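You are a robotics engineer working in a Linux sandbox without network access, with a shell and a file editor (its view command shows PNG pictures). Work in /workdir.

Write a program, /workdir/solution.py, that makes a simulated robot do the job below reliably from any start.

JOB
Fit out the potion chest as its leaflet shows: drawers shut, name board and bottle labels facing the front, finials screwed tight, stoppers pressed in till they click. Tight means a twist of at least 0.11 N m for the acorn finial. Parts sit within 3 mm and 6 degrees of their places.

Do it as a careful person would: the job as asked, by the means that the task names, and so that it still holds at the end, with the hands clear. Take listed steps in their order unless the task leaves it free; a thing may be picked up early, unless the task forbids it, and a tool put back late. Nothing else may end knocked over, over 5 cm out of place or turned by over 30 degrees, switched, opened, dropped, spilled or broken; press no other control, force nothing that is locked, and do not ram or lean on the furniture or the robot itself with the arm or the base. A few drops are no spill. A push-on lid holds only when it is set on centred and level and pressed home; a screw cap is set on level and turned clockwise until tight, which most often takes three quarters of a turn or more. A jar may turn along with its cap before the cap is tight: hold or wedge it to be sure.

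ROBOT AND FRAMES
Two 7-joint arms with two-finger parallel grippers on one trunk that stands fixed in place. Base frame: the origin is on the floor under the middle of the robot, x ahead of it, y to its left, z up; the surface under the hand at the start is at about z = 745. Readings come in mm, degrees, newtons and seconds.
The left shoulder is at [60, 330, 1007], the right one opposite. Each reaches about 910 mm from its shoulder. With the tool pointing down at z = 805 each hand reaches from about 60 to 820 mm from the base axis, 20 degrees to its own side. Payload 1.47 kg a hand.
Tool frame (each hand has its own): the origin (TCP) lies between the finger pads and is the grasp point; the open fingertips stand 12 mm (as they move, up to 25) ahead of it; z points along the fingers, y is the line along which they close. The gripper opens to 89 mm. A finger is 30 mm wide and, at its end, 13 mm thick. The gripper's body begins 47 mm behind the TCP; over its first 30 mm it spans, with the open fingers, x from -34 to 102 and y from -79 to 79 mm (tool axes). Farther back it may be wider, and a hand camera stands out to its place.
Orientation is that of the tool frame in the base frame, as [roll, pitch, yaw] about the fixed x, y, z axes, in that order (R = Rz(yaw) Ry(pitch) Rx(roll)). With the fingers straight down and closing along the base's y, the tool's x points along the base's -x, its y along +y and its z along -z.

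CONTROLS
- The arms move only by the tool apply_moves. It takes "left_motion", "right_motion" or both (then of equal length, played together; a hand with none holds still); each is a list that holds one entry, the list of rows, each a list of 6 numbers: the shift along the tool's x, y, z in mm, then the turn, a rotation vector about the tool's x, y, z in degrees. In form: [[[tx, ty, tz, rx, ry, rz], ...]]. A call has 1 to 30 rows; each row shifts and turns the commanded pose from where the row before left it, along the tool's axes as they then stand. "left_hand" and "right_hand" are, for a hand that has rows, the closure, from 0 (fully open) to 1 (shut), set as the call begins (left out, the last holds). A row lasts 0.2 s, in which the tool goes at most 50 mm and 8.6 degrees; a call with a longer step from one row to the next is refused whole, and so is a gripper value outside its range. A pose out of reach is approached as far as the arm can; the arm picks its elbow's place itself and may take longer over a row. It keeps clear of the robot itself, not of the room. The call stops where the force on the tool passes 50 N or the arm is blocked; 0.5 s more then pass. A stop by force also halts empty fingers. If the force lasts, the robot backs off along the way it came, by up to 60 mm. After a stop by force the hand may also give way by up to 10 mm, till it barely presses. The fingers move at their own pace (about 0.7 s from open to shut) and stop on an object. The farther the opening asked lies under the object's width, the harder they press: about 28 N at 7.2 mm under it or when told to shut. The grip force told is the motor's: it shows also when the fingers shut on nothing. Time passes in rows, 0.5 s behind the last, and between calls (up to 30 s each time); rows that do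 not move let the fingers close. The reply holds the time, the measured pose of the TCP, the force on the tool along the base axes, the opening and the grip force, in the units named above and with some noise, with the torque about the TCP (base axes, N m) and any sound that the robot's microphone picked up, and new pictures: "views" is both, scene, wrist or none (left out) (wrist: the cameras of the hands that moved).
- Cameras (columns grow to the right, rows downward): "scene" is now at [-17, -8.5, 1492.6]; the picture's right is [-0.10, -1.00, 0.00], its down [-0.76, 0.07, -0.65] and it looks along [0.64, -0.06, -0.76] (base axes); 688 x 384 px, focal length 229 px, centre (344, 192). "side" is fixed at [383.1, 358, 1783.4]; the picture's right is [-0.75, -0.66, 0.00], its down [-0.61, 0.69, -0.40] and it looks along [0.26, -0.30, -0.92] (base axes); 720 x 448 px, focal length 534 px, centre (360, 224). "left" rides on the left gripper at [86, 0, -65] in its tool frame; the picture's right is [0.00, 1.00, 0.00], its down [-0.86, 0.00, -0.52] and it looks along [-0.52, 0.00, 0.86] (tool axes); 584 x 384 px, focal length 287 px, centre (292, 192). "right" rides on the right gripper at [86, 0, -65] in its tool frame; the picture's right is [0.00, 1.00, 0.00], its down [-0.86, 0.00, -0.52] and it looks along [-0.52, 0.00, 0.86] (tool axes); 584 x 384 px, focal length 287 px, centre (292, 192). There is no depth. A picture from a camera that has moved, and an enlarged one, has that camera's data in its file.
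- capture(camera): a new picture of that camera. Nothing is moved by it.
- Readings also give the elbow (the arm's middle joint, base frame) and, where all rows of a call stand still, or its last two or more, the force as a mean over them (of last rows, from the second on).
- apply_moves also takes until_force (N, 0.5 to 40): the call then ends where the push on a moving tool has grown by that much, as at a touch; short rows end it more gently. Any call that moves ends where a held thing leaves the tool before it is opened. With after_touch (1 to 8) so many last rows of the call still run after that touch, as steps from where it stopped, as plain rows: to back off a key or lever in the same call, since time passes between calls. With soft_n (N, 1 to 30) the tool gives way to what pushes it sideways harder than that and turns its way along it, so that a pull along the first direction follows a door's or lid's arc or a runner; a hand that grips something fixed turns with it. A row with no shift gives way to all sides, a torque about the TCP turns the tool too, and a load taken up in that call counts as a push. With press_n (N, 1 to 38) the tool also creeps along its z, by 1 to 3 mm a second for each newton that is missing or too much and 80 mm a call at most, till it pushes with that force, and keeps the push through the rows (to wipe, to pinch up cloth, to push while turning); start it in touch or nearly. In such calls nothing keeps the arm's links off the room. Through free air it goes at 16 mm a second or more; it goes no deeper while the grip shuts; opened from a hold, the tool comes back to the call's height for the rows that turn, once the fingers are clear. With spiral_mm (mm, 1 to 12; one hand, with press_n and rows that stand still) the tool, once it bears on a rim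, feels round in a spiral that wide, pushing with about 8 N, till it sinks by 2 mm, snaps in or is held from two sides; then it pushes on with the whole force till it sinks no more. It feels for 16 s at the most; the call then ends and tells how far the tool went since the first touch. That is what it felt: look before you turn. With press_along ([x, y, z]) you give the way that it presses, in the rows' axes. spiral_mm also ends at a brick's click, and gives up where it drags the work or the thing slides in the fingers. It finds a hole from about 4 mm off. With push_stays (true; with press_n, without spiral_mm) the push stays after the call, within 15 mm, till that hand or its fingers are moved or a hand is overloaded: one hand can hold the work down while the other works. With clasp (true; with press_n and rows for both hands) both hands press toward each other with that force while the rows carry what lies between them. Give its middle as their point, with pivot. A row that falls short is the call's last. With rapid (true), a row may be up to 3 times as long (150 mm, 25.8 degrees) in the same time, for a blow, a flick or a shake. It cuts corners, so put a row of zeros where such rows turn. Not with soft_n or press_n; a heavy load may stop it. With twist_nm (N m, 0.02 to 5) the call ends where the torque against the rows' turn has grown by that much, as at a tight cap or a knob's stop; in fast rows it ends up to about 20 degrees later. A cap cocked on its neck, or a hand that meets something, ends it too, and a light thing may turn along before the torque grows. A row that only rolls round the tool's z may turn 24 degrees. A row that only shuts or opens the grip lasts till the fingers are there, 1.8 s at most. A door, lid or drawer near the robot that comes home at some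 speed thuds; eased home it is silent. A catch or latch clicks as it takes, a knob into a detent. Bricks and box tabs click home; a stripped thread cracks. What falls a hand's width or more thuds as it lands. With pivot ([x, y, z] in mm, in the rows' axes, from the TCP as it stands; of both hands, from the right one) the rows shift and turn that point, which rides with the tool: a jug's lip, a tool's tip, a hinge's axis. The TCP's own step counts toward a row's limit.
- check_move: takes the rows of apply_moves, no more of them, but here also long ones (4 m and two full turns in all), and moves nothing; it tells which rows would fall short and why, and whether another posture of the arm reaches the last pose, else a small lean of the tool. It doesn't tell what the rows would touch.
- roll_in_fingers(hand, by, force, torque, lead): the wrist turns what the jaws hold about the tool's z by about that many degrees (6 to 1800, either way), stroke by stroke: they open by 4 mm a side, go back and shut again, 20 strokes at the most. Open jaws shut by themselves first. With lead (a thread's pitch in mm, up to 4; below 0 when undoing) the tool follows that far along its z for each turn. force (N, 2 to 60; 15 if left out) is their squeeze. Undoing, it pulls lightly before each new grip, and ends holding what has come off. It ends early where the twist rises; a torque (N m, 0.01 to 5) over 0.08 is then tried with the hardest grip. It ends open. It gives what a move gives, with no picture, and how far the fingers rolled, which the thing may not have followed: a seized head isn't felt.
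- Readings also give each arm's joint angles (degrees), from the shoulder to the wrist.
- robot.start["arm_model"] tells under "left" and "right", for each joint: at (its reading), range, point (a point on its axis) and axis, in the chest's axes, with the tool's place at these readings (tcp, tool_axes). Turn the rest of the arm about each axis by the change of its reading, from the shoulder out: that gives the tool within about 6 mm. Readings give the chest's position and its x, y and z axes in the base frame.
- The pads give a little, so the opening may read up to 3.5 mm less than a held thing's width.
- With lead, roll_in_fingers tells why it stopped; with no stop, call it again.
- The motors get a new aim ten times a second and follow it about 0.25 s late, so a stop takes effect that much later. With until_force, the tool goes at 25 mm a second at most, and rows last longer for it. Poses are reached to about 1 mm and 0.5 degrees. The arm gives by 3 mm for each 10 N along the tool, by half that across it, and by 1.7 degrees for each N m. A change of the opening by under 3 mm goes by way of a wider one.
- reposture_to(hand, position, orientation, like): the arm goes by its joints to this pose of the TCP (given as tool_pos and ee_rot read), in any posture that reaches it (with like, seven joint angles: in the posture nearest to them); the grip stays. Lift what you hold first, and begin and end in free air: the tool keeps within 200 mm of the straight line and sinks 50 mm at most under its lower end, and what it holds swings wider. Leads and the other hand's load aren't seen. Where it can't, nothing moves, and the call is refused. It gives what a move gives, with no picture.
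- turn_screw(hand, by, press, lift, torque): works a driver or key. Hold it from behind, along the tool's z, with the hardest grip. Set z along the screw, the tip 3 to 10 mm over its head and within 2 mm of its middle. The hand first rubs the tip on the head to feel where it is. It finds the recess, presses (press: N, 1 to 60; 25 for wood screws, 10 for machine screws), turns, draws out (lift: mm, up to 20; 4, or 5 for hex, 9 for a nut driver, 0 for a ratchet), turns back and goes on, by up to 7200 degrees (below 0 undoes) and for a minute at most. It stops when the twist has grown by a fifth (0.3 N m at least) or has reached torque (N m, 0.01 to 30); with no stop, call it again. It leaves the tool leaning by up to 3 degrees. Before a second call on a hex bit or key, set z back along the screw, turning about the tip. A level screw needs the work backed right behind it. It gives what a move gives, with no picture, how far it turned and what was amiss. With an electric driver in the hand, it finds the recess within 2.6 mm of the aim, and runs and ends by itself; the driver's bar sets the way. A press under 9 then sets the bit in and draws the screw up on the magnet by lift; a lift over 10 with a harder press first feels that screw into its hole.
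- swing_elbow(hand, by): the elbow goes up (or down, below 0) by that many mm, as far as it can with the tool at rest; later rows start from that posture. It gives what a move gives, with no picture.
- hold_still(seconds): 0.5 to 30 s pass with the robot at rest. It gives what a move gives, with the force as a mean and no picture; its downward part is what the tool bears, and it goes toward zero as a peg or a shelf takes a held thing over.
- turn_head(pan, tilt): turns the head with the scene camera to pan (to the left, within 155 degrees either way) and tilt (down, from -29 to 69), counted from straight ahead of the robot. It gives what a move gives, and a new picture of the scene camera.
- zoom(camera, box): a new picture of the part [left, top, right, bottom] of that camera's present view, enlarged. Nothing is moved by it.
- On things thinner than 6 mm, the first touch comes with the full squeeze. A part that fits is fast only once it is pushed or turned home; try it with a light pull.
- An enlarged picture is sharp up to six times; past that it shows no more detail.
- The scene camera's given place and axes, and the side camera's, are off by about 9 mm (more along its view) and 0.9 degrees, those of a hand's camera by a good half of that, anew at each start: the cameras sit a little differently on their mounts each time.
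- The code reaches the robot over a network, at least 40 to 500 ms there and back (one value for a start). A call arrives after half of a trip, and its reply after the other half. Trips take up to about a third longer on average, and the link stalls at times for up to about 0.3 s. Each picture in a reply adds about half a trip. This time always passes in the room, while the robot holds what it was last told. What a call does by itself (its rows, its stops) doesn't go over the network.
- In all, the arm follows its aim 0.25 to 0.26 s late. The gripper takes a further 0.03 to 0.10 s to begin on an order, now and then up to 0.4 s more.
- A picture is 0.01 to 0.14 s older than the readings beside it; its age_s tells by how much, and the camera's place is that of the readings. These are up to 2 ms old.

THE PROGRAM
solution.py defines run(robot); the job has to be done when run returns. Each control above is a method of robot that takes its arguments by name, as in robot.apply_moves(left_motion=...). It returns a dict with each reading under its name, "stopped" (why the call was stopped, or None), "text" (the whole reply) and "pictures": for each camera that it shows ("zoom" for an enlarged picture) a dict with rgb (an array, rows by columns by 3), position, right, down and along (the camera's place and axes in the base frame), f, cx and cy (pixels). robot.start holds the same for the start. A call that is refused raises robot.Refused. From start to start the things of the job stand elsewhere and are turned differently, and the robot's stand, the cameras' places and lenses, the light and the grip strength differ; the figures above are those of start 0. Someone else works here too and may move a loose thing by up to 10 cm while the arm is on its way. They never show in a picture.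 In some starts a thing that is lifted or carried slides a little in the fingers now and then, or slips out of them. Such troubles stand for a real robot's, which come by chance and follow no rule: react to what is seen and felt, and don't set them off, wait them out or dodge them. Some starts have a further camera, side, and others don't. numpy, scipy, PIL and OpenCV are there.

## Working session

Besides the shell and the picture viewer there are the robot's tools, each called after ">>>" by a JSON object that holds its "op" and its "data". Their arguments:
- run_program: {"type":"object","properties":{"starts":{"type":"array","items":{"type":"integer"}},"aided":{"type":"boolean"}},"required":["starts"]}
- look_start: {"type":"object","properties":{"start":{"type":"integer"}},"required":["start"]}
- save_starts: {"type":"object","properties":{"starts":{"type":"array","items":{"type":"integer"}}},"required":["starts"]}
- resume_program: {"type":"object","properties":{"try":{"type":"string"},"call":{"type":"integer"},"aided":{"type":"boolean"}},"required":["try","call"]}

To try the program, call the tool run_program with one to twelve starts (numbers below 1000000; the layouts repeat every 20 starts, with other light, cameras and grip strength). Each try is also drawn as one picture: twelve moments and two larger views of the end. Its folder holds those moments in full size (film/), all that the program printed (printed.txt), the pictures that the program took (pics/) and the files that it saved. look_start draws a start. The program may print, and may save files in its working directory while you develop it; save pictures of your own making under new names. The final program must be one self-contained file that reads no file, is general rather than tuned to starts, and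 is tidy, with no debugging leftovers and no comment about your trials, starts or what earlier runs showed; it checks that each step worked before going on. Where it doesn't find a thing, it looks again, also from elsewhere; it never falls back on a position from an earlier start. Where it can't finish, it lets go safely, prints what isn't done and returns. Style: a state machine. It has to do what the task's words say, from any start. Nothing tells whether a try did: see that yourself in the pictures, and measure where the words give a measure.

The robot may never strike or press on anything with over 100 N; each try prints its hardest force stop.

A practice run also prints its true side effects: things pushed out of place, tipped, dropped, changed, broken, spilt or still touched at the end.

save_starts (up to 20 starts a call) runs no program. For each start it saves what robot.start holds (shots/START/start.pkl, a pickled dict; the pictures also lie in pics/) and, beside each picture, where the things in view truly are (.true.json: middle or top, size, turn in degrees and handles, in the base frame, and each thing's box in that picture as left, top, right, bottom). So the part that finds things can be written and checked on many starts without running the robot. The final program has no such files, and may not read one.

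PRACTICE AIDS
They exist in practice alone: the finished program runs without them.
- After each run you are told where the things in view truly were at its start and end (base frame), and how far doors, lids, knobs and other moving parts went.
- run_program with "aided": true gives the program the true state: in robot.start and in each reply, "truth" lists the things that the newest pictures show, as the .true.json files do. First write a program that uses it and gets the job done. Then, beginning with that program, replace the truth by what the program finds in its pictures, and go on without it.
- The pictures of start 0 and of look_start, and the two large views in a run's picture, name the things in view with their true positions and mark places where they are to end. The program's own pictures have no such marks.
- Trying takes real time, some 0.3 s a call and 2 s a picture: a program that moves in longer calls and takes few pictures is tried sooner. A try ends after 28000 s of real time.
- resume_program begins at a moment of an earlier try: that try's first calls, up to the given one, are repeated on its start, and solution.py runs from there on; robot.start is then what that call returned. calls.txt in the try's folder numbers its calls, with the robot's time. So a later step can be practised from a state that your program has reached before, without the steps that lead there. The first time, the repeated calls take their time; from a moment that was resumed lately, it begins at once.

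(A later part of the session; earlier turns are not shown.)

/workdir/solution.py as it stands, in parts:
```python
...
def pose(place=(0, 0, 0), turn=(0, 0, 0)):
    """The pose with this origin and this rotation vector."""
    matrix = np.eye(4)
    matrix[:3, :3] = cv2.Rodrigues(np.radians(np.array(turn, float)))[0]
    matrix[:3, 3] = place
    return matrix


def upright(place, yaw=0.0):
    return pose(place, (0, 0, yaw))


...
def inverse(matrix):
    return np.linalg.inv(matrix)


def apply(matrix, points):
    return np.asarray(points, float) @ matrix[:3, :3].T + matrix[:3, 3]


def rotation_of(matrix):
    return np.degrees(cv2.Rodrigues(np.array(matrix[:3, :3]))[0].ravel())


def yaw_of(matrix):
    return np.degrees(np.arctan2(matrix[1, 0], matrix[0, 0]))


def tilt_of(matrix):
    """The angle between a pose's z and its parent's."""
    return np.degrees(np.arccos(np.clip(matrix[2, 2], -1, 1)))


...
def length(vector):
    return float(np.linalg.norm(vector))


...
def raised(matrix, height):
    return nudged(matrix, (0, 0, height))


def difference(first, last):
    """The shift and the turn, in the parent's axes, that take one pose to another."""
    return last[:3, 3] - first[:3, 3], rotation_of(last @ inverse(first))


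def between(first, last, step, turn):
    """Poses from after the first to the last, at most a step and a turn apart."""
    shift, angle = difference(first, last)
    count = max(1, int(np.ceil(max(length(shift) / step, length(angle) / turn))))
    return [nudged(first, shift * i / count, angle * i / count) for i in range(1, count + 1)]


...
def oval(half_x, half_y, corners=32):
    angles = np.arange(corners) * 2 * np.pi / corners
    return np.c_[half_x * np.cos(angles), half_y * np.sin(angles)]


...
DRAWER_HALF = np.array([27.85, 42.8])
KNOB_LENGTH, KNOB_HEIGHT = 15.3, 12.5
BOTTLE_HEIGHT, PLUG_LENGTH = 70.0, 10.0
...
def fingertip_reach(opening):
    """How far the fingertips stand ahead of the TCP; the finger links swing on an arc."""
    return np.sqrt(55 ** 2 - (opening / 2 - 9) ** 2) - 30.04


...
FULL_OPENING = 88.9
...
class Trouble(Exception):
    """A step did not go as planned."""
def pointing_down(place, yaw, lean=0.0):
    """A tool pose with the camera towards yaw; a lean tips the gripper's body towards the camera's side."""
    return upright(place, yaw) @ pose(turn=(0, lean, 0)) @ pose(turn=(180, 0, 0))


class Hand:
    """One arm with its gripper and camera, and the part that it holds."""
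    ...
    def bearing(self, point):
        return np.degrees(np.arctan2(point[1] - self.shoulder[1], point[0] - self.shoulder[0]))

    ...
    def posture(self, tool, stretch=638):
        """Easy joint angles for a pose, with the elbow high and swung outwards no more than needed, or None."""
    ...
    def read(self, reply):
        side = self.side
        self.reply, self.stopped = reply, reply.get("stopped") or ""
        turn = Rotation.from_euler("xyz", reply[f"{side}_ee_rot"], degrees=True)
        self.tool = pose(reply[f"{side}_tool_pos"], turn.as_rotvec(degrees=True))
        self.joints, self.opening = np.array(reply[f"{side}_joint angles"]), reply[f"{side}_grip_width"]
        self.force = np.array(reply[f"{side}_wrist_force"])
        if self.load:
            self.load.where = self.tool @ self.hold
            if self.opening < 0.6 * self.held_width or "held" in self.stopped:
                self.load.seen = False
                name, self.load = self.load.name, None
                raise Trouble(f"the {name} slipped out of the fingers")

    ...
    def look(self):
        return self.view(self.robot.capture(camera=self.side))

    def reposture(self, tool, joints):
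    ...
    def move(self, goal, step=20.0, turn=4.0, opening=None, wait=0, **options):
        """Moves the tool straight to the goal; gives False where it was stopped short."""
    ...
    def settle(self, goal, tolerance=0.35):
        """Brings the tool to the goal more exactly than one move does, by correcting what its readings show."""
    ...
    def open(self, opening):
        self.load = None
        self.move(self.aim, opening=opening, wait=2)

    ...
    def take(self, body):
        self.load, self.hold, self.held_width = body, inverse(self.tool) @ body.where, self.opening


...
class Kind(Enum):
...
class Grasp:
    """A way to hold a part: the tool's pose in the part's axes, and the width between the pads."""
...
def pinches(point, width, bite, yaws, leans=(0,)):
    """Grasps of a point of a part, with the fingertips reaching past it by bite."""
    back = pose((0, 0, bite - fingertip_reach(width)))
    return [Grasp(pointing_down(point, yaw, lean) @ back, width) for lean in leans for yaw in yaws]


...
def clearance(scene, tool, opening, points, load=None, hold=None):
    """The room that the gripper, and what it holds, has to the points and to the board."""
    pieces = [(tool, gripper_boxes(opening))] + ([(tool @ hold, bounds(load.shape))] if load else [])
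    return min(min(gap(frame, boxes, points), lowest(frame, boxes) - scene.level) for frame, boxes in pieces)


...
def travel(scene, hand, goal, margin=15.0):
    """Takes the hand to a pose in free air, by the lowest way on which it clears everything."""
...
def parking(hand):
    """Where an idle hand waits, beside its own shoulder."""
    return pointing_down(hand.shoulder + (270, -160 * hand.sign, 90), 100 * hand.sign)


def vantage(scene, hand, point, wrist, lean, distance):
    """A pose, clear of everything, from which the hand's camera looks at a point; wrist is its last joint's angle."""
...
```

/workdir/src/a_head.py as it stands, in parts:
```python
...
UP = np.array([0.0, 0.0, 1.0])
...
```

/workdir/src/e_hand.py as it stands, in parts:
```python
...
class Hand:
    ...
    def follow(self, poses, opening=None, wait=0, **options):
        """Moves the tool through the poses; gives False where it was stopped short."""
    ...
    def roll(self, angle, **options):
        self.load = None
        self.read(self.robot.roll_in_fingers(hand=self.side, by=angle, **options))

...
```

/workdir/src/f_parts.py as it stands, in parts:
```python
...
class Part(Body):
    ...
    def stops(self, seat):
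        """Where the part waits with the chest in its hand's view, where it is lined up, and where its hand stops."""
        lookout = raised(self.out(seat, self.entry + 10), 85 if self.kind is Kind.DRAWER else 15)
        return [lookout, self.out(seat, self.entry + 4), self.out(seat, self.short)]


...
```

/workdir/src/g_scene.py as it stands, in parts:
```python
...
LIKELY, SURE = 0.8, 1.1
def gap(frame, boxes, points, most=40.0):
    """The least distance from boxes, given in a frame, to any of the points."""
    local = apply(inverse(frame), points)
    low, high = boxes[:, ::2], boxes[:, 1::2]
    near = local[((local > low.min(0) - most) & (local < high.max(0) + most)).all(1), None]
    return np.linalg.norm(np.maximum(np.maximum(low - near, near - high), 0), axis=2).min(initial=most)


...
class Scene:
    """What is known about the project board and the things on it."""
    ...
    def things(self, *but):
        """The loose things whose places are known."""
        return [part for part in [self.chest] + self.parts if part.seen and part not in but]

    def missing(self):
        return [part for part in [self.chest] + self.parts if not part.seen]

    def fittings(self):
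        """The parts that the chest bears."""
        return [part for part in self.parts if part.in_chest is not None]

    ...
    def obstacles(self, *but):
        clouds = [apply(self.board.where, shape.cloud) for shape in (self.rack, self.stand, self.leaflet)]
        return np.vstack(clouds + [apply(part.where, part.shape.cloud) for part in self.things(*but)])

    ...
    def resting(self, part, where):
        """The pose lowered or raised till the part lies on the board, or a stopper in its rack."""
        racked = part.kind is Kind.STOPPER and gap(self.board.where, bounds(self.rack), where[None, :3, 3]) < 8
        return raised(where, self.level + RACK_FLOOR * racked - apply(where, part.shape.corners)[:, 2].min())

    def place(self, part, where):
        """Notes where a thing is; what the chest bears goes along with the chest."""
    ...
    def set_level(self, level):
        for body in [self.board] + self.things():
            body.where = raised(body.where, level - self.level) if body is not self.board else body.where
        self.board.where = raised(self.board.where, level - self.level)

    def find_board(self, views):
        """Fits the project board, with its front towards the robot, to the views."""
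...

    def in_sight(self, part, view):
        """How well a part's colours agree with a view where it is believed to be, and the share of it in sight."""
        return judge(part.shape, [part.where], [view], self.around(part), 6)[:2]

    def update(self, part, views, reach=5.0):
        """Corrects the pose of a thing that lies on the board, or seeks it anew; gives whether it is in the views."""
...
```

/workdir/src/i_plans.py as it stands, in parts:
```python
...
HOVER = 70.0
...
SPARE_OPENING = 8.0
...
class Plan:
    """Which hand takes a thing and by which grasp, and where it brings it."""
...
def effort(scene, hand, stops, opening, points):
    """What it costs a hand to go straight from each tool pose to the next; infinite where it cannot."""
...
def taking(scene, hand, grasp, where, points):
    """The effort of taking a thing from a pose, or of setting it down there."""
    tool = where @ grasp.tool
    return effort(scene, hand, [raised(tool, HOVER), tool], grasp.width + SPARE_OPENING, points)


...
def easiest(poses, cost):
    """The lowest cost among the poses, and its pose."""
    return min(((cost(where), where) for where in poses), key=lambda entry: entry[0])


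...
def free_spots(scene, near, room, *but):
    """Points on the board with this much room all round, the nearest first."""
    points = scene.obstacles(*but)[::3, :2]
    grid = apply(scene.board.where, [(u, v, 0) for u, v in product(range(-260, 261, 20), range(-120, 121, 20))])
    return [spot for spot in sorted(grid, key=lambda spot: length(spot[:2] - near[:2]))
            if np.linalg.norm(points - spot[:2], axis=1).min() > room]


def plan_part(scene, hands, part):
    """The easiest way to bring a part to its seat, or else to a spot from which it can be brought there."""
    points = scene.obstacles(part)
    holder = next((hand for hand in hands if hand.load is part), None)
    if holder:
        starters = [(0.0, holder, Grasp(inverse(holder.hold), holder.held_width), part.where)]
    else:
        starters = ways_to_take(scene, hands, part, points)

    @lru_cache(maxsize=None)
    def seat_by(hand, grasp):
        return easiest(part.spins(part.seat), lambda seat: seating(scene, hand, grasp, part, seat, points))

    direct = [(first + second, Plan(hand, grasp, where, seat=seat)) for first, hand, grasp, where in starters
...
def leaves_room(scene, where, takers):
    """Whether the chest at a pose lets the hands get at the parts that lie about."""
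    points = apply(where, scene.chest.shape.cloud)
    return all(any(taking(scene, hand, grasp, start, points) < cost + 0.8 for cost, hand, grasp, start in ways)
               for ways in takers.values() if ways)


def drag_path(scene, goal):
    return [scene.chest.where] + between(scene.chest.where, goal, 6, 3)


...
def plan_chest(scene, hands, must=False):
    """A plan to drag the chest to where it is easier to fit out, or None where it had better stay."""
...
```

```bash
cd /workdir; python - <<'E'
p='src/i_plans.py';s=open(p).read()
s=s.replace('''    """Whether the chest at a pose lets the hands get at the parts that lie about."""
    points = apply(where, scene.chest.shape.cloud)
''','''    """Whether the chest, fitted out at a pose, lets the hands get at the parts that lie about."""
    points = apply(where, np.vstack([scene.chest.shape.cloud] + [apply(part.seat, part.shape.corners) for part in scene.parts]))
''')
open(p,'w').write(s)
p='src/g_scene.py';s=open(p).read()
s=s.replace('''    local = apply(inverse(frame), points)
    low, high = boxes[:, ::2], boxes[:, 1::2]
    near = local[((local > low.min(0) - most) & (local < high.max(0) + most)).all(1), None]
    return np.linalg.norm(np.maximum(np.maximum(low - near, near - high), 0), axis=2).min(initial=most)
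''','''    local = frame[:3, :3].T @ (points - frame[:3, 3]).T
    low, high = boxes[:, ::2, None], boxes[:, 1::2, None]
    near = local[:, ((local > low.min(0) - most) & (local < high.max(0) + most)).all(0)]
    return np.sqrt((np.maximum(np.maximum(low - near, near - high), 0) ** 2).sum(1).min(initial=most ** 2))
''')
s=s.replace('''        for body in [self.board] + self.things():
            body.where = raised(body.where, level - self.level) if body is not self.board else body.where
        self.board.where = raised(self.board.where, level - self.level)
''','''        rise = level - self.level
        for body in [self.board] + self.things():
            body.where = raised(body.where, rise)
''')
open(p,'w').write(s)
E
cat > src/j_job.py <<'E'


# ----------------------------------------------------------------------- job

# For the first pictures: the tool's places, for the left hand, in the base frame.
OVERVIEWS = ((320, 180, 1140), (430, 230, 1140), (240, 160, 1180))
# For a camera's calibration: the last joint's angle, the lean and the distance of each picture.
TOUR = ((-150, 25, 230), (-150, -10, 320), (-75, 0, 210), (0, 0, 260), (75, 20, 230), (150, 0, 210))
# For a search: points in the project board's axes.
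SEARCH_POINTS = ((0, 0), (-170, 0), (170, 0), (-170, 110), (170, 110), (-200, -100), (200, -100))
# Where a part that meets a rim is tried next, across its way.
PROBES = [np.zeros(2), *oval(1.3, 1.3, 6), *oval(2.6, 2.6, 8)]

IN_HAND = (2, 0.7, 0.6, 0.4, 1.5, 0.5)
IN_SEAT = (2, 2, 2, 1, 1, 5)
TOUCH = 3.0
FINIAL_TORQUE, FINIAL_PITCH = 0.15, 1.25
MOST_TRIES, MOST_TROUBLES = 8, 40


class State(Enum):
    SURVEY = auto()
    CALIBRATE = auto()
    SEARCH = auto()
    CHOOSE = auto()
    APPROACH = auto()
    GRASP = auto()
    DRAG = auto()
    LIFT = auto()
    SET_DOWN = auto()
    ALIGN = auto()
    INSERT = auto()
    SHUT = auto()
    SCREW = auto()
    PRESS = auto()
    CHECK = auto()
    INSPECT = auto()
    RECOVER = auto()
    FINISH = auto()
    END = auto()


class Job:
    """The state machine: each state is the method of its name, which gives the next state."""

    def __init__(self, robot):
        self.robot, self.scene = robot, Scene()
        self.hands = [Hand(robot, side) for side in ("left", "right")]
        self.hand, self.part, self.plan = self.hands[0], None, None
        self.calibrated, self.troubles = [], 0

    def run(self, state=State.SURVEY):
        while state is not State.END:
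            try:
                state = getattr(self, state.name.lower())()
            except (Trouble, self.robot.Refused) as trouble:
                print(f"{state.name.lower()}: {trouble}")
                self.troubles += 1
                if state is State.FINISH:
                    return
                state = State.RECOVER if self.troubles < MOST_TROUBLES else State.FINISH

    # Helpers

    def use(self, hand):
        """Makes a hand the working one, with the other out of its way."""
        other = self.hands[hand is self.hands[0]]
        if length(other.tool[:3, 3] - parking(other)[:3, 3]) > 20:
            self.hand = other
            travel(self.scene, other, parking(other))
        self.hand = hand

    def look_at(self, point, angles, distance=260):
        """A view of a point by the working hand, from the first of the wrist's angles that allows it, or None."""
        for wrist, lean in product(angles, (0, 20)):
            tool = vantage(self.scene, self.hand, point, wrist, lean, distance)
            if tool is not None:
                travel(self.scene, self.hand, tool)
                return self.hand.look()
        return None

    def touch_board(self):
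        """The project board's height, felt with the fingertips."""
        scene, hand = self.scene, self.hand
        for spot in free_spots(scene, hand.shoulder + (400, 200 * hand.sign, 0), 60):
            tool = pointing_down(spot + (0, 0, fingertip_reach(0) + 25), hand.bearing(spot) + 90 * hand.sign)
            if effort(scene, hand, [raised(tool, HOVER), tool], 0, scene.obstacles()) < 1:
                hand.shut()
                travel(scene, hand, raised(tool, HOVER))
                if not hand.move(tool, until_force=TOUCH) or not hand.shift(-55 * UP, step=2, until_force=TOUCH):
                    hand.shift(-0.7 * UP)
                    level = hand.tool[2, 3] - fingertip_reach(0)
                    hand.shift(HOVER * UP)
                    hand.open(FULL_OPENING)
                    return level
                break
        raise Trouble("the project board was not felt")

    def sight_chest(self, view, reach=6.0):
        """Corrects the chest's pose from a view."""
        scene, chest = self.scene, self.scene.chest
        score, where = scene.fit(chest, chest.where, [view], reach, turns=False)
        if score < LIKELY:
            chest.seen = False
            raise Trouble("the chest is not where it was")
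        scene.place(chest, scene.resting(chest, where))

    def sight_load(self, view):
        """Corrects, from a view, how the working hand holds its part."""
        hand, part = self.hand, self.part
        slack = np.add(IN_HAND, (0, 0, 0, 0, 0, 5 * (part.kind is Kind.BOTTLE)))
        score, where = self.scene.fit(part, part.where, [view], 4, slack, hand.tool, turns=False)
        if score < LIKELY:
            raise Trouble(f"the {part.name} does not sit in the fingers as it did")
        part.where, hand.hold = where, inverse(hand.tool) @ where

    def sight_others(self, view):
        """Notes which of the things on the board have left their places."""
        scene = self.scene
        for other in scene.things(self.part, *scene.fittings()):
            agreement, share = scene.in_sight(other, view)
            if share > 0.7 and agreement < 0:
                scene.update(other, [view])

    def seat(self):
        """The pose that the part in hand is to take."""
        seat, host = self.scene.chest.where @ self.plan.seat, self.part.host
        if host:
            seat[:2, 3] = apply(host.where, BOTTLE_HEIGHT * UP)[:2]
        return seat

    def tool_for(self, where):
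        """The tool's pose that puts the part in hand at a pose."""
        return where @ inverse(self.hand.hold)

    def outside(self):
        """How far out from its seat, along its way, the part is."""
        return (inverse(self.seat()) @ self.part.where)[:3, 3] @ self.part.way

    def let_go(self, rise):
        hand = self.hand
        hand.open(hand.opening + SPARE_OPENING + 2)
        hand.shift(rise * UP)

    def misfit(self, part, view):
        """By a view: how far, and by what angle, a part is off its seat in the chest."""
        scene = self.scene
        score, where = scene.fit(part, part.where, [view], 4, IN_SEAT, scene.chest.where, turns=False)
        if score < LIKELY:
            return np.inf, np.inf
        scene.place(part, where)
        shift, turn = difference(part.seat, part.in_chest)
        off = apply(part.in_chest, part.shape.middle) - apply(part.seat, part.shape.middle)
        return (length(shift), tilt_of(part.in_chest)) if part.round else (length(off), length(turn))

    # States

    def survey(self):
        """Finds the project board and the things on it, roughly, and feels its height."""
        scene = self.scene
        for x, y, z in OVERVIEWS:
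            views = []
            for hand in self.hands:
                tool = pointing_down((x, -y * hand.sign, z), 180)
                hand.reposture(tool, hand.posture(tool))
                views.append(hand.look())
            if scene.find_board(views):
                for view, part in product(views[::-1], [scene.chest] + scene.parts):
                    if not part.seen:
                        scene.update(part, [view])
            if scene.chest.seen and len(scene.missing()) < 6:
                break
        else:
            print("the chest and its parts were not found")
            return State.FINISH
        levels = []
        for hand in self.hands:
            self.use(hand)
            levels.append(self.touch_board())
        scene.set_level(np.mean(levels))
        return State.CALIBRATE

    def calibrate(self):
        """Learns how the next hand's camera sits on its mount."""
        scene = self.scene
        self.use(next(hand for hand in self.hands[::-1] if hand not in self.calibrated))
        point = apply(scene.board.where, (70 * self.hand.sign - 60, 0, 25))
        tools = [vantage(scene, self.hand, point, *stand) for stand in TOUR]
        views = []
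        for tool in tools:
            if tool is not None:
                travel(scene, self.hand, tool)
                views.append(self.hand.look())
        scene.calibrate(self.hand.eye, views)
        self.calibrated.append(self.hand)
        return State.CHOOSE if len(self.calibrated) == 2 else State.CALIBRATE

    def search(self):
        """Looks for the things whose places are not known, from one side after the other."""
        scene = self.scene
        last = [part.middle for part in scene.missing() if part.where is not None][:1]
        points = last + [apply(scene.board.where, (u, v, 25)) for u, v in SEARCH_POINTS]
        for angles, point in product(((-140, 140, -90), (0, 70, -70)), points):
            if not self.hand.load:
                self.use(min(self.hands, key=lambda hand: length(hand.shoulder - point) - 100 * (hand is self.hand)))
                self.hand.open(FULL_OPENING)
            view = self.look_at(point, angles, 300)
            for part in scene.missing() if view else []:
                scene.update(part, [view])
            if not scene.missing():
                return State.CHOOSE
        print("not found:", ", ".join(part.name for part in scene.missing()))
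        return State.FINISH

    def choose(self):
        """Picks the leaflet's next part, or the chest where that has to be moved first, and plans for it."""
        scene = self.scene
        waiting = [part for part in scene.parts if not part.done]
        if scene.missing():
            return State.SEARCH
        if not waiting:
            return State.INSPECT
        if self.hand.load:
            self.plan = plan_part(scene, [self.hand], self.part) or plan_rest(scene, self.hand)
            return State.SET_DOWN if self.plan.seat is None else State.ALIGN
        step = [part for part in waiting if part.kind is waiting[0].kind]
        drag = plan_chest(scene, self.hands) if step[0].kind in (Kind.DRAWER, Kind.NAME_BOARD) else None
        plans = ((part, plan_part(scene, self.hands, part)) for part in step)
        self.part, self.plan = (scene.chest, drag) if drag else next((entry for entry in plans if entry[1]), (None, None))
        if not self.plan:
            self.part, self.plan = scene.chest, plan_chest(scene, self.hands, must=True)
        self.part.tries += 1
        if not self.plan or self.part.tries > MOST_TRIES:
            print(f"there is no way to fit the {step[0].name}")
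            return State.FINISH
        self.part.where = self.plan.start
        return State.APPROACH

    def approach(self):
        """Brings the open hand over the thing, and makes sure that it is still there."""
        scene, part, grasp = self.scene, self.part, self.plan.grasp
        self.use(self.plan.hand)
        hand, expected = self.hand, part.where
        room = clearance(scene, part.where @ grasp.tool, grasp.width + SPARE_OPENING, scene.obstacles(part))
        hand.open(grasp.width + np.clip(2 * room, SPARE_OPENING, 24))
        travel(scene, hand, raised(part.where @ grasp.tool, HOVER))
        view = hand.look()
        if part.in_chest is not None:
            self.sight_chest(view)
            return State.GRASP
        if not scene.update(part, [view]):
            raise Trouble(f"the {part.name} is not where it was")
        self.sight_others(view)
        if part.round:
            part.where = upright(part.where[:3, 3], yaw_of(expected))
        shift, turn = difference(expected, part.where)
        in_reach = taking(scene, hand, grasp, part.where, scene.obstacles(part)) < np.inf
        return State.GRASP if in_reach and length(shift) < 12 and length(turn) < 12 and not scene.missing() else State.CHOOSE

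    def grasp(self):
        """Lowers the fingers round the thing, centres them and shuts them."""
        scene, hand, part, grasp = self.scene, self.hand, self.part, self.plan.grasp
        hand.move(raised(part.where @ grasp.tool, HOVER))
        if not hand.move(part.where @ grasp.tool, step=5, until_force=TOUCH):
            raise Trouble(f"the fingers met something on their way down to the {part.name}")
        score, where = scene.fit(part, part.where, [hand.look()], 4, turns=False)
        if score < LIKELY:
            part.seen = False
            raise Trouble(f"the {part.name} is not between the fingers")
        scene.place(part, where)
        hand.settle(where @ grasp.tool, 0.5)
        hand.shut()
        if abs(hand.opening - grasp.width) > 4:
            part.seen = False
            raise Trouble(f"the fingers did not shut on the {part.name} as they should")
        part.in_chest = None
        hand.take(part)
        return State.DRAG if part is scene.chest else State.LIFT

    def drag(self):
        """Slides the chest over the board."""
        scene, hand = self.scene, self.hand
        arrived = hand.follow([self.tool_for(where) for where in drag_path(scene, self.plan.spot)], until_force=15)
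        scene.place(scene.chest, scene.resting(scene.chest, upright(scene.chest.where[:3, 3], yaw_of(scene.chest.where))))
        self.let_go(HOVER)
        self.sight_chest(hand.look(), 12)
        if not arrived:
            raise Trouble("the chest caught on something")
        return State.CHOOSE

    def lift(self):
        """Lifts the part clear, and sees how it is held."""
        if not self.hand.shift(HOVER * UP, step=5, until_force=12):
            raise Trouble(f"the {self.part.name} is stuck")
        self.sight_load(self.hand.look())
        return State.SET_DOWN if self.plan.seat is None else State.ALIGN

    def set_down(self):
        """Stands the part on the board, to be taken again another way."""
        scene, hand, part, spot = self.scene, self.hand, self.part, self.plan.spot
        travel(scene, hand, self.tool_for(raised(spot, HOVER)))
        view = hand.look()
        self.sight_load(view)
        self.sight_others(view)
        if not hand.move(self.tool_for(raised(spot, 5)), step=5, until_force=TOUCH):
            raise Trouble(f"the {part.name} met something on its way down")
        hand.settle(self.tool_for(raised(spot, 3)), 0.8)
        hand.shift(-8 * UP, step=1, until_force=TOUCH)
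        scene.place(part, scene.resting(part, upright(part.where[:3, 3], yaw_of(part.where))))
        self.let_go(HOVER)
        return State.CHOOSE

    def align(self):
        """Carries the part to the chest and lines it up with its seat, measuring both in the same pictures."""
        scene, hand, part = self.scene, self.hand, self.part
        travel(scene, hand, self.tool_for(part.stops(self.seat())[0]))
        for stop in (0, 1):
            view = hand.look()
            self.sight_load(view)
            self.sight_chest(view, 3 if stop else 8)
            if part.host and max(self.misfit(part.host, view)) == np.inf:
                raise Trouble(f"the {part.host.name} is not in its socket")
            hand.move(self.tool_for(part.stops(self.seat())[stop]))
            if not hand.move(self.tool_for(part.stops(self.seat())[1]), step=5, until_force=TOUCH):
                raise Trouble(f"the {part.name} met something on its way to the chest")
        return State.INSERT

    def insert(self):
        """Pushes the part in along its way; where it meets a rim, tries again a little to the side."""
        scene, hand, part, seat = self.scene, self.hand, self.part, self.seat()
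        across = np.array([(1, 0, 0), np.cross(part.way, (1, 0, 0))])
        for probe in PROBES:
            line = seat @ pose(probe @ across)
            hand.settle(self.tool_for(part.out(line, part.entry + 2.5)))
            goal = part.out(line, part.short - (0 if part.kind is Kind.DRAWER else 3))
            hand.move(self.tool_for(goal), step=1.5, until_force=TOUCH + 1)
            if self.outside() < part.entry - 2.5:
                break
            hand.move(self.tool_for(part.out(line, part.entry + 2.5)))
        else:
            raise Trouble(f"the {part.name} does not go in")
        for _ in range(4):
            if self.outside() < part.short + 1.2:
                break
            hand.move(self.tool_for(part.out(part.where, part.short - 2 - self.outside())), step=1.5, until_force=TOUCH + 1)
        if self.outside() > part.short + 3.5:
            raise Trouble(f"the {part.name} sticks on its way in")
        part.in_chest = inverse(scene.chest.where) @ part.where
        if part.kind is Kind.FINIAL:
            return State.SCREW
        if part.kind is Kind.STOPPER:
            return State.PRESS
        self.let_go(HOVER)
        return State.SHUT if part.kind is Kind.DRAWER else State.CHECK

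    def shut(self):
        """Pushes the drawer home by its knob, with the shut fingers."""
        scene, hand, part = self.scene, self.hand, self.part
        seat, points = scene.chest.where @ part.seat, scene.obstacles(part)
        knob = (0, -DRAWER_HALF[1] - KNOB_LENGTH - 15, KNOB_HEIGHT)
        pushes = pinches(knob, 0, 7, [-90]) + pinches(knob, 0, 7, [90], [-15])
        start, home = part.out(seat, part.short + 12), part.out(seat, -6)
        cost, push = easiest([push.tool for push in pushes], lambda tool: effort(
            scene, hand, [raised(start, HOVER) @ tool, start @ tool, seat @ tool], 0, points))
        if cost == np.inf:
            raise Trouble(f"there is no room to shut the {part.name}")
        hand.shut()
        travel(scene, hand, raised(start, HOVER) @ push)
        if not hand.move(start @ push, step=5, until_force=TOUCH):
            raise Trouble(f"the fingers met something before the {part.name}")
        hand.move(part.out(seat, 6) @ push, step=4, until_force=TOUCH + 1)
        hand.move(home @ push, step=1, until_force=TOUCH + 1)
        scene.place(part, seat)
        hand.follow(between(hand.aim, part.out(seat, 12) @ push, 10, 4))
        hand.shift(HOVER * UP, opening=FULL_OPENING)
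        return State.CHECK

    def screw(self):
        """Rolls the finial down its stud till it is tight."""
        scene, hand, part = self.scene, self.hand, self.part
        for _ in range(6):
            hand.roll(720, force=15, torque=FINIAL_TORQUE, lead=FINIAL_PITCH)
            if hand.stopped:
                break
        tight = "torque asked" in hand.stopped
        scene.place(part, scene.chest.where @ self.plan.seat)
        hand.shift(50 * UP)
        if not tight:
            raise Trouble(f"the {part.name} does not tighten")
        return State.CHECK

    def press(self):
        """Presses the stopper till it clicks."""
        self.hand.shift(-6 * UP, step=1, until_force=10)
        self.scene.place(self.part, self.part.where)
        self.let_go(45)
        return State.CHECK

    def check(self):
        """Looks whether the part sits in its place."""
        part, view = self.part, self.hand.look()
        self.sight_chest(view)
        off, angle = self.misfit(part, view)
        if off > 2.2 or angle > 5:
            raise Trouble(f"the {part.name} is not in its place")
        part.done = True
        return State.CHOOSE

    def inspect(self):
        """Looks the whole chest over."""
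        return State.FINISH

    def recover(self):
        """Backs away from what went wrong."""
        return State.FINISH

    def finish(self):
        """Takes the hands clear and tells what is not done."""
        waiting = [part.name for part in self.scene.parts if not part.done]
        print("not done: " + ", ".join(waiting) if waiting else "the chest is fitted out")
        return State.END
E
cat > src/z_run.py <<'E'


def run(robot):
    Job(robot).run()
E
cat > build.sh <<'E'
#!/bin/bash
# build.sh final | dev [main file]
cd /workdir
cat src/[a-y]_*.py > solution.py
if [ "$1" != final ]; then cat tmp/dev.py ${2:-tmp/devmain.py} >> solution.py; else cat src/z_run.py >> solution.py; fi
python -m py_compile solution.py && wc -l solution.py
E
cat > tmp/dev.py <<'E'


# ======== dev wrapper ========
import pickle, time, traceback, sys, copy
np.set_printoptions(precision=2, suppress=True, linewidth=200)
LOG = None
def note(*a):
    global LOG
    LOG = LOG or open('trace.txt', 'w')
    print(*a, file=LOG, flush=True)
class Rec:
    def __init__(s, robot):
        s._r = robot; s.Refused = robot.Refused; s.start = robot.start; s.log = []; s.n = 0; s.t = 0; s.truth = {}
    def __getattr__(s, name):
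        f = getattr(s._r, name)
        def call(**kw):
            s.n += 1
            try: r = f(**kw)
            except s.Refused as e:
                s.log.append((name, kw, str(e))); note(s.n, '   REFUSED', name, e); raise
            s.log.append((name, kw, r)); s.t = r.get('time', s.t)
            k = kw.get('hand') or ('left' if 'left_motion' in kw else 'right')
            if name == 'capture': note(s.n, 'capture', kw['camera'])
            else:
                extra = [l[:90] for l in r['text'].split('\n') if not l.startswith(('left_', 'right_', 'chest ', 'head ', 'time:'))]
                note(s.n, f'{s.t:.0f}s', name[:5], k[0], np.array(r[k + '_tool_pos']), 'F', np.array(r[k + '_wrist_force']), 'w', r[k + '_grip_width'], 'J7', r[k + '_joint angles'][6], kw.get('until_force', ''), extra or '')
            return r
        return call
def instrument():
    fit, run = Scene.fit, Job.run
    def fit2(self, part, where, views, reach, *a, **k):
        score, out = fit(self, part, where, views, reach, *a, **k)
        if len(views) == 1:
            d = inverse(where) @ out
            note('      fit', part.name, f'{score:.2f}', apply(d, part.shape.middle) - part.shape.middle, rotation_of(d), '@', apply(out, part.shape.middle), f'{yaw_of(out):.1f}')
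        return score, out
    Scene.fit = fit2
    sight = Scene.in_sight
    def sight2(self, part, view):
        r = sight(self, part, view)
        if r[1] > 0.6 and r[0] < 0.2: note('      in_sight', part.name, f'{r[0]:.2f} {r[1]:.2f}')
        return r
    Scene.in_sight = sight2
    for st in State:
        if st is State.END: continue
        def wrap_(f, st=st):
            def g(self):
                STATES.append((self.robot.n, st.name, snapshot(self)))
                note(f'== {st.name} call {self.robot.n} {self.part.name if self.part else ""} {self.hand.side} cpu {time.process_time():.0f}')
                try: return f(self)
                except Trouble as e: note('   TROUBLE', e); raise
            return g
        setattr(Job, st.name.lower(), wrap_(getattr(Job, st.name.lower())))
STATES = []
def snapshot(job):
    allp = [job.scene.chest] + job.scene.parts
    ix = lambda p: None if p is None else allp.index(p)
    pl = job.plan
    return copy.deepcopy(dict(board=job.scene.board.where,
        parts=[{k: v for k, v in vars(p).items() if k not in ('shape', 'grasps', 'host', 'kind', 'name', 'seat', 'way', 'entry', 'short', 'period')} for p in allp],
        hands=[dict(eye=vars(h.eye), load=ix(h.load), hold=h.hold, held_width=h.held_width, aim=h.aim) for h in job.hands],
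        hand=job.hands.index(job.hand), part=ix(job.part), cal=[job.hands.index(h) for h in job.calibrated],
        plan=pl and dict(vars(pl), hand=job.hands.index(pl.hand), grasp=vars(pl.grasp))))
def restore(job, S):
    allp = [job.scene.chest] + job.scene.parts
    job.scene.board.where = S['board']
    for p, d in zip(allp, S['parts']): vars(p).update(d)
    for h, d in zip(job.hands, S['hands']):
        vars(h.eye).update(d['eye']); h.load = None if d['load'] is None else allp[d['load']]; h.hold, h.held_width, h.aim = d['hold'], d['held_width'], d['aim']
    job.hand = job.hands[S['hand']]; job.part = None if S['part'] is None else allp[S['part']]; job.calibrated = [job.hands[i] for i in S['cal']]
    pl = S['plan']; job.plan = pl and Plan(**dict(pl, hand=job.hands[pl['hand']], grasp=Grasp(**pl['grasp'])))
def run(robot):
    rec = Rec(robot); t0 = time.time(); instrument()
    try: dev_main(rec)
    except BaseException: traceback.print_exc(file=sys.stdout)
    pickle.dump((rec.start, rec.log), open('log.pkl', 'wb')); pickle.dump(STATES, open('states.pkl', 'wb'))
    print(f'real {time.time() - t0:.0f} cpu {time.process_time():.0f} sim {rec.t:.0f} calls {rec.n}')
E
cat > tmp/devmain.py <<'E'
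def dev_main(robot):
    Job(robot).run()
E
cat >> src/i_plans.py <<'E'


def plan_rest(scene, hand):
    """A plan to stand what a hand holds on the nearest free spot."""
    part, grasp = hand.load, Grasp(inverse(hand.hold), hand.held_width)
    points = scene.obstacles(part)
    for point in free_spots(scene, part.middle, length(part.shape.high[:2]) + 20, part):
        cost, spot = easiest([upright(point, yaw) for yaw in range(0, 360, 30)],
                             lambda spot: taking(scene, hand, grasp, spot, points))
        if cost < 2:
            return Plan(hand, grasp, part.where, spot=spot)
    raise Trouble(f"there is no room to set the {part.name} down")
E
./build.sh dev
```

```text
1793 solution.py
```

>>> {"op": "run_program", "data": {"starts": [8,2], "aided": true}}

```text
start 8: the program ran to its end; ended at 186 s after 70 calls; force stops 0; side effects: chest drawer pink is still touched; picture: runs/012_start8/film.png
truly, at the start (base frame, mm): potion chest middle [520.0, -80.0, 854.0], turned -90.0 degrees; pink chest drawer middle [319.0, 215.0, 773.0], turned -90.0 degrees; cream chest drawer middle [319.0, 120.0, 773.0], turned -90.0 degrees; blue chest drawer middle [319.0, 310.0, 773.0], turned -90.0 degrees; potions name board middle [552.0, 210.0, 783.0], turned -90.0 degrees; purple potion bottle middle [452.0, 240.0, 789.0], turned -65.0 degrees; teal potion bottle middle [477.0, 170.0, 789.0], turned -120.0 degrees; orange potion bottle middle [477.0, 310.0, 789.0], turned -105.0 degrees; red potion bottle middle [406.0, 172.0, 789.0], turned 50.0 degrees; acorn finial middle [447.0, 90.0, 770.0], turned 90.0 degrees; acorn finial middle [509.0, 82.0, 770.0], turned 140.0 degrees; cork stopper middle [282.0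, 10.0, 770.0], turned 90.0 degrees; cork stopper middle [282.0, -50.0, 770.0], turned 90.0 degrees; cork stopper middle [282.0, -110.0, 770.0], turned 90.0 degrees; cork stopper middle [282.0, -170.0, 770.0], turned 90.0 degrees; chest project board middle [417.0, 60.0, 755.0], turned -90.0 degrees
truly, at the end (base frame, mm): potion chest middle [520.0, -80.0, 854.0], turned -90.0 degrees; pink chest drawer middle [421.0, -14.0, 791.0], turned -90.0 degrees; cream chest drawer middle [319.0, 120.0, 773.0], turned -90.0 degrees; blue chest drawer middle [319.0, 310.0, 773.0], turned -90.0 degrees; potions name board middle [552.0, 210.0, 783.0], turned -90.0 degrees; purple potion bottle middle [452.0, 240.0, 789.0], turned -65.0 degrees; teal potion bottle middle [477.0, 170.0, 789.0], turned -120.0 degrees; orange potion bottle middle [477.0, 310.0, 789.0], turned -105.0 degrees; red potion bottle middle [406.0, 172.0, 789.0], turned 50.0 degrees; acorn finial middle [392.0, 42.0, 770.0], turned 91.0 degrees; acorn finial middle [509.0, 82.0, 770.0], turned 140.0 degrees; cork stopper middle [282.0, 10.0, 770.0], turned 90.0 degrees; cork stopper middle [282.0, -50.0, 770.0], turned 90.0 degrees; cork stopper middle [282.0, -110.0, 770.0], turned 90.0 degrees; cork stopper middle [282.0, -170.0, 770.0], turned 90.0 degrees; chest project board middle [417.0, 60.0, 755.0], turned -90.0 degrees
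align: the chest is not where it was
not done: pink drawer, cream drawer, blue drawer, name board, left finial, right finial, purple bottle, teal bottle, orange bottle, red bottle, purple bottle's stopper, teal bottle's stopper, orange bottle's stopper, red bottle's stopper
real 344 cpu 115 sim 186 calls 70

start 2: the program ran to its end; ended at 41 s after 13 calls; force stops 0; side effects: none; picture: runs/012_start2/film.png
truly, at the start (base frame, mm): potion chest middle [517.0, -213.0, 854.0], turned 116.0 degrees; pink chest drawer middle [302.0, 90.0, 773.0], turned -90.0 degrees; cream chest drawer middle [302.0, -5.0, 773.0], turned -90.0 degrees; blue chest drawer middle [302.0, 185.0, 773.0], turned -90.0 degrees; potions name board middle [534.0, 86.0, 783.0], turned -90.0 degrees; purple potion bottle middle [442.0, 123.0, 789.0], turned -15.0 degrees; teal potion bottle middle [459.0, 45.0, 789.0], turned -120.0 degrees; orange potion bottle middle [459.0, 185.0, 789.0], turned -105.0 degrees; red potion bottle middle [394.0, 35.0, 789.0], turned -70.0 degrees; acorn finial middle [429.0, -35.0, 770.0], turned 90.0 degrees; acorn finial middle [504.0, -34.0, 770.0], turned 90.0 degrees; cork stopper middle [264.0, -115.0, 770.0], turned 90.0 degrees; cork stopper middle [264.0, -175.0, 770.0], turned 90.0 degrees; cork stopper middle [264.0, -235.0, 770.0], turned 90.0 degrees; cork stopper middle [264.0, -295.0, 770.0], turned 90.0 degrees; chest project board middle [399.0, -65.0, 755.0], turned -90.0 degrees
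truly, at the end (base frame, mm): potion chest middle [517.0, -213.0, 854.0], turned 116.0 degrees; pink chest drawer middle [302.0, 90.0, 773.0], turned -90.0 degrees; cream chest drawer middle [302.0, -5.0, 773.0], turned -90.0 degrees; blue chest drawer middle [302.0, 185.0, 773.0], turned -90.0 degrees; potions name board middle [534.0, 86.0, 783.0], turned -90.0 degrees; purple potion bottle middle [442.0, 123.0, 789.0], turned -15.0 degrees; teal potion bottle middle [459.0, 45.0, 789.0], turned -120.0 degrees; orange potion bottle middle [459.0, 185.0, 789.0], turned -105.0 degrees; red potion bottle middle [394.0, 35.0, 789.0], turned -70.0 degrees; acorn finial middle [429.0, -35.0, 770.0], turned 90.0 degrees; acorn finial middle [504.0, -34.0, 770.0], turned 90.0 degrees; cork stopper middle [264.0, -115.0, 770.0], turned 90.0 degrees; cork stopper middle [264.0, -175.0, 770.0], turned 90.0 degrees; cork stopper middle [264.0, -235.0, 770.0], turned 90.0 degrees; cork stopper middle [264.0, -295.0, 770.0], turned 90.0 degrees; chest project board middle [399.0, -65.0, 755.0], turned -90.0 degrees
survey: there is no clear way for the left hand
not done: pink drawer, cream drawer, blue drawer, name board, left finial, right finial, purple bottle, teal bottle, orange bottle, red bottle, purple bottle's stopper, teal bottle's stopper, orange bottle's stopper, red bottle's stopper
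real 71 cpu 20 sim 41 calls 13
```

```bash
cd /workdir/runs; cut -c1-190 012_start2/trace.txt | grep -v "fit " | tail -20; cut -c1-190 012_start8/trace.txt | grep -v "fit " | head -32 | tail -26;  sed -n '/== CHOOSE/,$p' 012_start8/trace.txt | cut -c1-190
```

```text
== SURVEY call 0  left cpu 1
1 2s repos l [ 319.6  179.9 1140.3] F [-0.3 -0.2 -0.3] w 88.9 J7 -149.1  
2 capture left
3 4s repos r [ 320.2 -180.3 1140.3] F [-1.  -0.1 -0.4] w 89.1 J7 -149.3  
4 capture right
5 23s repos r [ 368.  -332.8 1119. ] F [0.  0.  1.4] w 89.1 J7 -140.4  
6 25s repos r [ 330.1 -490.  1097.3] F [ 0.2  0.2 -0.6] w 89.1 J7 -130.4  
7 28s apply l [ 319.6  179.7 1140. ] F [-0.6  0.7  0.4] w 0.1 J7 -149.2  ["left joints allow a turn about the tool's z of: [30.0, -360.0]"]
8 30s repos l [ 359.3 -105.7  873.1] F [ 0.1 -0.5 -0.2] w 0.1 J7 -89.0  
9 33s apply l [ 359.5 -105.6  803.4] F [ 0.4 -0.1  0.6] w 0.1 J7 -88.4 3.0 ["left joints allow a turn about the tool's z of: [120.0, -300.0]"]
10 37s apply l [ 359.3 -105.3  778.3] F [0.3 0.4 1.1] w 0.1 J7 -88.1 3.0 ["left joints allow a turn about the tool's z of: [120.0, -300.0]", 'stopped in row 15 (left hand): the force on the 
11 37s apply l [ 359.4 -105.5  778.3] F [-0.3  0.8  1.9] w 0.1 J7 -88.1  ["left joints allow a turn about the tool's z of: [120.0, -300.0]"]
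12 39s apply l [ 359.4 -105.8  847.5] F [ 0.5  0.  -1.1] w 0.1 J7 -88.4  ["left joints allow a turn about the tool's z of: [90.0, -300.0]"]
13 41s apply l [ 359.6 -105.9  847.7] F [0.4 0.1 0. ] w 88.7 J7 -88.4  ["left joints allow a turn about the tool's z of: [90.0, -300.0]"]
   TROUBLE there is no clear way for the left hand
== RECOVER call 13  left cpu 20
== FINISH call 13  left cpu 20
6 30s repos r [ 330.3 -490.4 1097. ] F [-0.1 -0.4  0.1] w 88.8 J7 -130.6  
7 33s apply l [ 320.   179.8 1140. ] F [0.1 1.  0.2] w 0.0 J7 -149.2  ["left joints allow a turn about the tool's z of: [30.0, -360.0]"]
8 35s repos l [397.3  44.1 872.9] F [-0.4  0.2  0.3] w 0.0 J7 -89.8  
9 38s apply l [397.4  44.7 811.5] F [0.3 1.1 0.8] w 0.0 J7 -89.9 3.0 ["left joints allow a turn about the tool's z of: [90.0, -270.0]", 'stopped in row 5 (left hand): the force on the tool c
10 39s apply l [397.4  44.3 811.4] F [-0.1 -0.9  0.1] w 0.0 J7 -89.9  ["left joints allow a turn about the tool's z of: [90.0, -270.0]"]
11 40s apply l [397.   44.2 881.3] F [ 0.1 -0.7  0.3] w 0.0 J7 -90.1  ["left joints allow a turn about the tool's z of: [80.0, -260.0]"]
12 42s apply l [397.1  44.  881.2] F [-1.   0.9 -0.7] w 88.6 J7 -89.8  ["left joints allow a turn about the tool's z of: [80.0, -260.0]"]
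13 44s repos l [456.  296.7 998. ] F [0.3 0.9 0.4] w 88.6 J7 -109.3  
14 46s repos l [ 329.5  489.4 1097. ] F [-0.2  0.   0.4] w 88.6 J7 -130.0  
15 48s apply r [ 330.4 -489.8 1096.9] F [0.  0.6 0.4] w 0.3 J7 -130.6  ["right joints allow a turn about the tool's z of: [360.0, -50.0]"]
16 50s repos r [ 432.1 -331.3  987.1] F [0.2 0.3 0.5] w 0.3 J7 -110.2  
17 51s repos r [ 395.4 -135.8  873.1] F [-0.4  0.4 -0.3] w 0.3 J7 -90.5  
18 54s apply r [ 395.7 -135.8  803.4] F [-0.2  0.4 -0.4] w 0.3 J7 -89.6 3.0 ["right joints allow a turn about the tool's z of: [260.0, -80.0]"]
19 58s apply r [ 395.3 -135.6  778.4] F [-0.2 -0.3  0.7] w 0.3 J7 -88.8 3.0 ["right joints allow a turn about the tool's z of: [270.0, -90.0]", 'stopped in row 14 (right hand): the force on 
20 58s apply r [ 395.4 -135.6  778.3] F [-1.  -0.7  1.9] w 0.3 J7 -88.9  ["right joints allow a turn about the tool's z of: [270.0, -90.0]"]
21 60s apply r [ 395.8 -136.1  848.5] F [ 0.3 -0.4 -0.3] w 0.3 J7 -90.5  ["right joints allow a turn about the tool's z of: [260.0, -80.0]"]
22 62s apply r [ 395.9 -136.1  848.3] F [-0.1  0.  -0.4] w 88.8 J7 -90.5  ["right joints allow a turn about the tool's z of: [260.0, -80.0]"]
== CALIBRATE call 22  right cpu 26
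23 64s repos r [336.4  29.2 901.2] F [-0.1 -0.6 -0.2] w 88.8 J7 -114.0  
24 capture right
25 66s repos r [ 377.2   42.1 1014.3] F [-0.7 -0.1 -0.7] w 88.8 J7 -150.9  
26 capture right
27 68s repos r [405.2  72.7 909.7] F [ 0.  -0.7 -0.4] w 88.8 J7 -73.1  
28 capture right
29 70s repos r [450.1  89.4 952.8] F [ 0.2 -0.2 -0.1] w 88.8 J7 0.0  
30 capture right
== CHOOSE call 52  left cpu 111
== APPROACH call 52 pink drawer left cpu 113
53 162s apply l [404.6 208.9 910.7] F [0.6 0.6 0.2] w 80.1 J7 147.3  ["left joints allow a turn about the tool's z of: [360.0, -30.0]"]
54 165s repos l [294.1 213.9 876. ] F [ 0.4  0.5 -0.4] w 80.1 J7 39.1  
55 capture left
      fit pink drawer 1.41 [-0.05 -4.13 -0.17] [ 0.01  0.   -0.18] @ [314.09 213.77 789.18] -89.8
== GRASP call 55 pink drawer left cpu 114
56 166s apply l [290.  214.1 876.5] F [-0.4  0.9  0.3] w 80.1 J7 39.5  ["left joints allow a turn about the tool's z of: [250.0, -160.0]"]
57 169s apply l [288.7 213.4 807.3] F [-0.8 -0.3 -0.4] w 80.1 J7 49.0 3.0 ["left joints allow a turn about the tool's z of: [250.0, -130.0]"]
58 capture left
      fit pink drawer 1.36 [ 0.24 -1.63 -0.54] [0.01 0.01 0.05] @ [312.46 213.53 788.81] -89.8
59 170s apply l [289.3 213.7 806.3] F [0.1 0.  0.2] w 80.1 J7 49.0  ["left joints allow a turn about the tool's z of: [250.0, -130.0]"]
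60 171s apply l [287.9 213.7 804.9] F [-0.4 -0.2 -0.3] w 80.1 J7 48.4  ["left joints allow a turn about the tool's z of: [250.0, -130.0]"]
61 172s apply l [289.  213.6 806.1] F [-0.7  0.7 -0.3] w 80.1 J7 48.9  ["left joints allow a turn about the tool's z of: [250.0, -130.0]"]
62 173s apply l [288.  213.7 805. ] F [-0.2 -0.6  0.7] w 80.1 J7 50.2  ["left joints allow a turn about the tool's z of: [250.0, -120.0]"]
63 175s apply l [288.2 213.6 805.1] F [ 0.2 -0.2 -0.1] w 56.6 J7 49.7  ["left joints allow a turn about the tool's z of: [250.0, -120.0]"]
== LIFT call 63 pink drawer left cpu 114
64 178s apply l [288.3 212.9 875.1] F [ 0.2  0.  -1.5] w 56.6 J7 44.2 12 ["left joints allow a turn about the tool's z of: [250.0, -160.0]"]
65 capture left
      fit pink drawer 1.46 [ 1.38  0.73 -0.68] [ 0.95 -0.07  0.54] @ [313.3  211.45 858.12] -89.2
== ALIGN call 65 pink drawer left cpu 114
66 181s repos l [390.3 -16.7 907. ] F [ 0.3  0.1 -0.9] w 56.6 J7 60.9  
67 capture left
      fit pink drawer 1.41 [-0.35  0.3  -0.21] [-0.22 -0.08 -0.06] @ [415.29 -17.88 889.39] -89.3
      fit chest 0.91 [-1.38 -6.4   0.06] [ 0.   -0.   -0.53] @ [516.17 -81.05 869.85] -89.5
68 182s apply l [383.9 -14.4 907.6] F [-0.1  0.  -1.1] w 56.6 J7 61.4  ["left joints allow a turn about the tool's z of: [230.0, -110.0]"]
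69 186s apply l [390.  -14.1 823. ] F [-0.1 -0.1 -0.7] w 56.6 J7 68.3 3.0 ["left joints allow a turn about the tool's z of: [250.0, -110.0]"]
70 capture left
      fit pink drawer 1.39 [ 0.19 -0.14 -0.01] [ 0.66  0.04 -0.03] @ [414.96 -15.6  805.55] -89.7
      fit chest 0.00 [-0.  0. -0.] [0. 0. 0.] @ [516.17 -81.05 871.06] -89.5
   TROUBLE the chest is not where it was
== RECOVER call 70 pink drawer left cpu 115
== FINISH call 70 pink drawer left cpu 115
```

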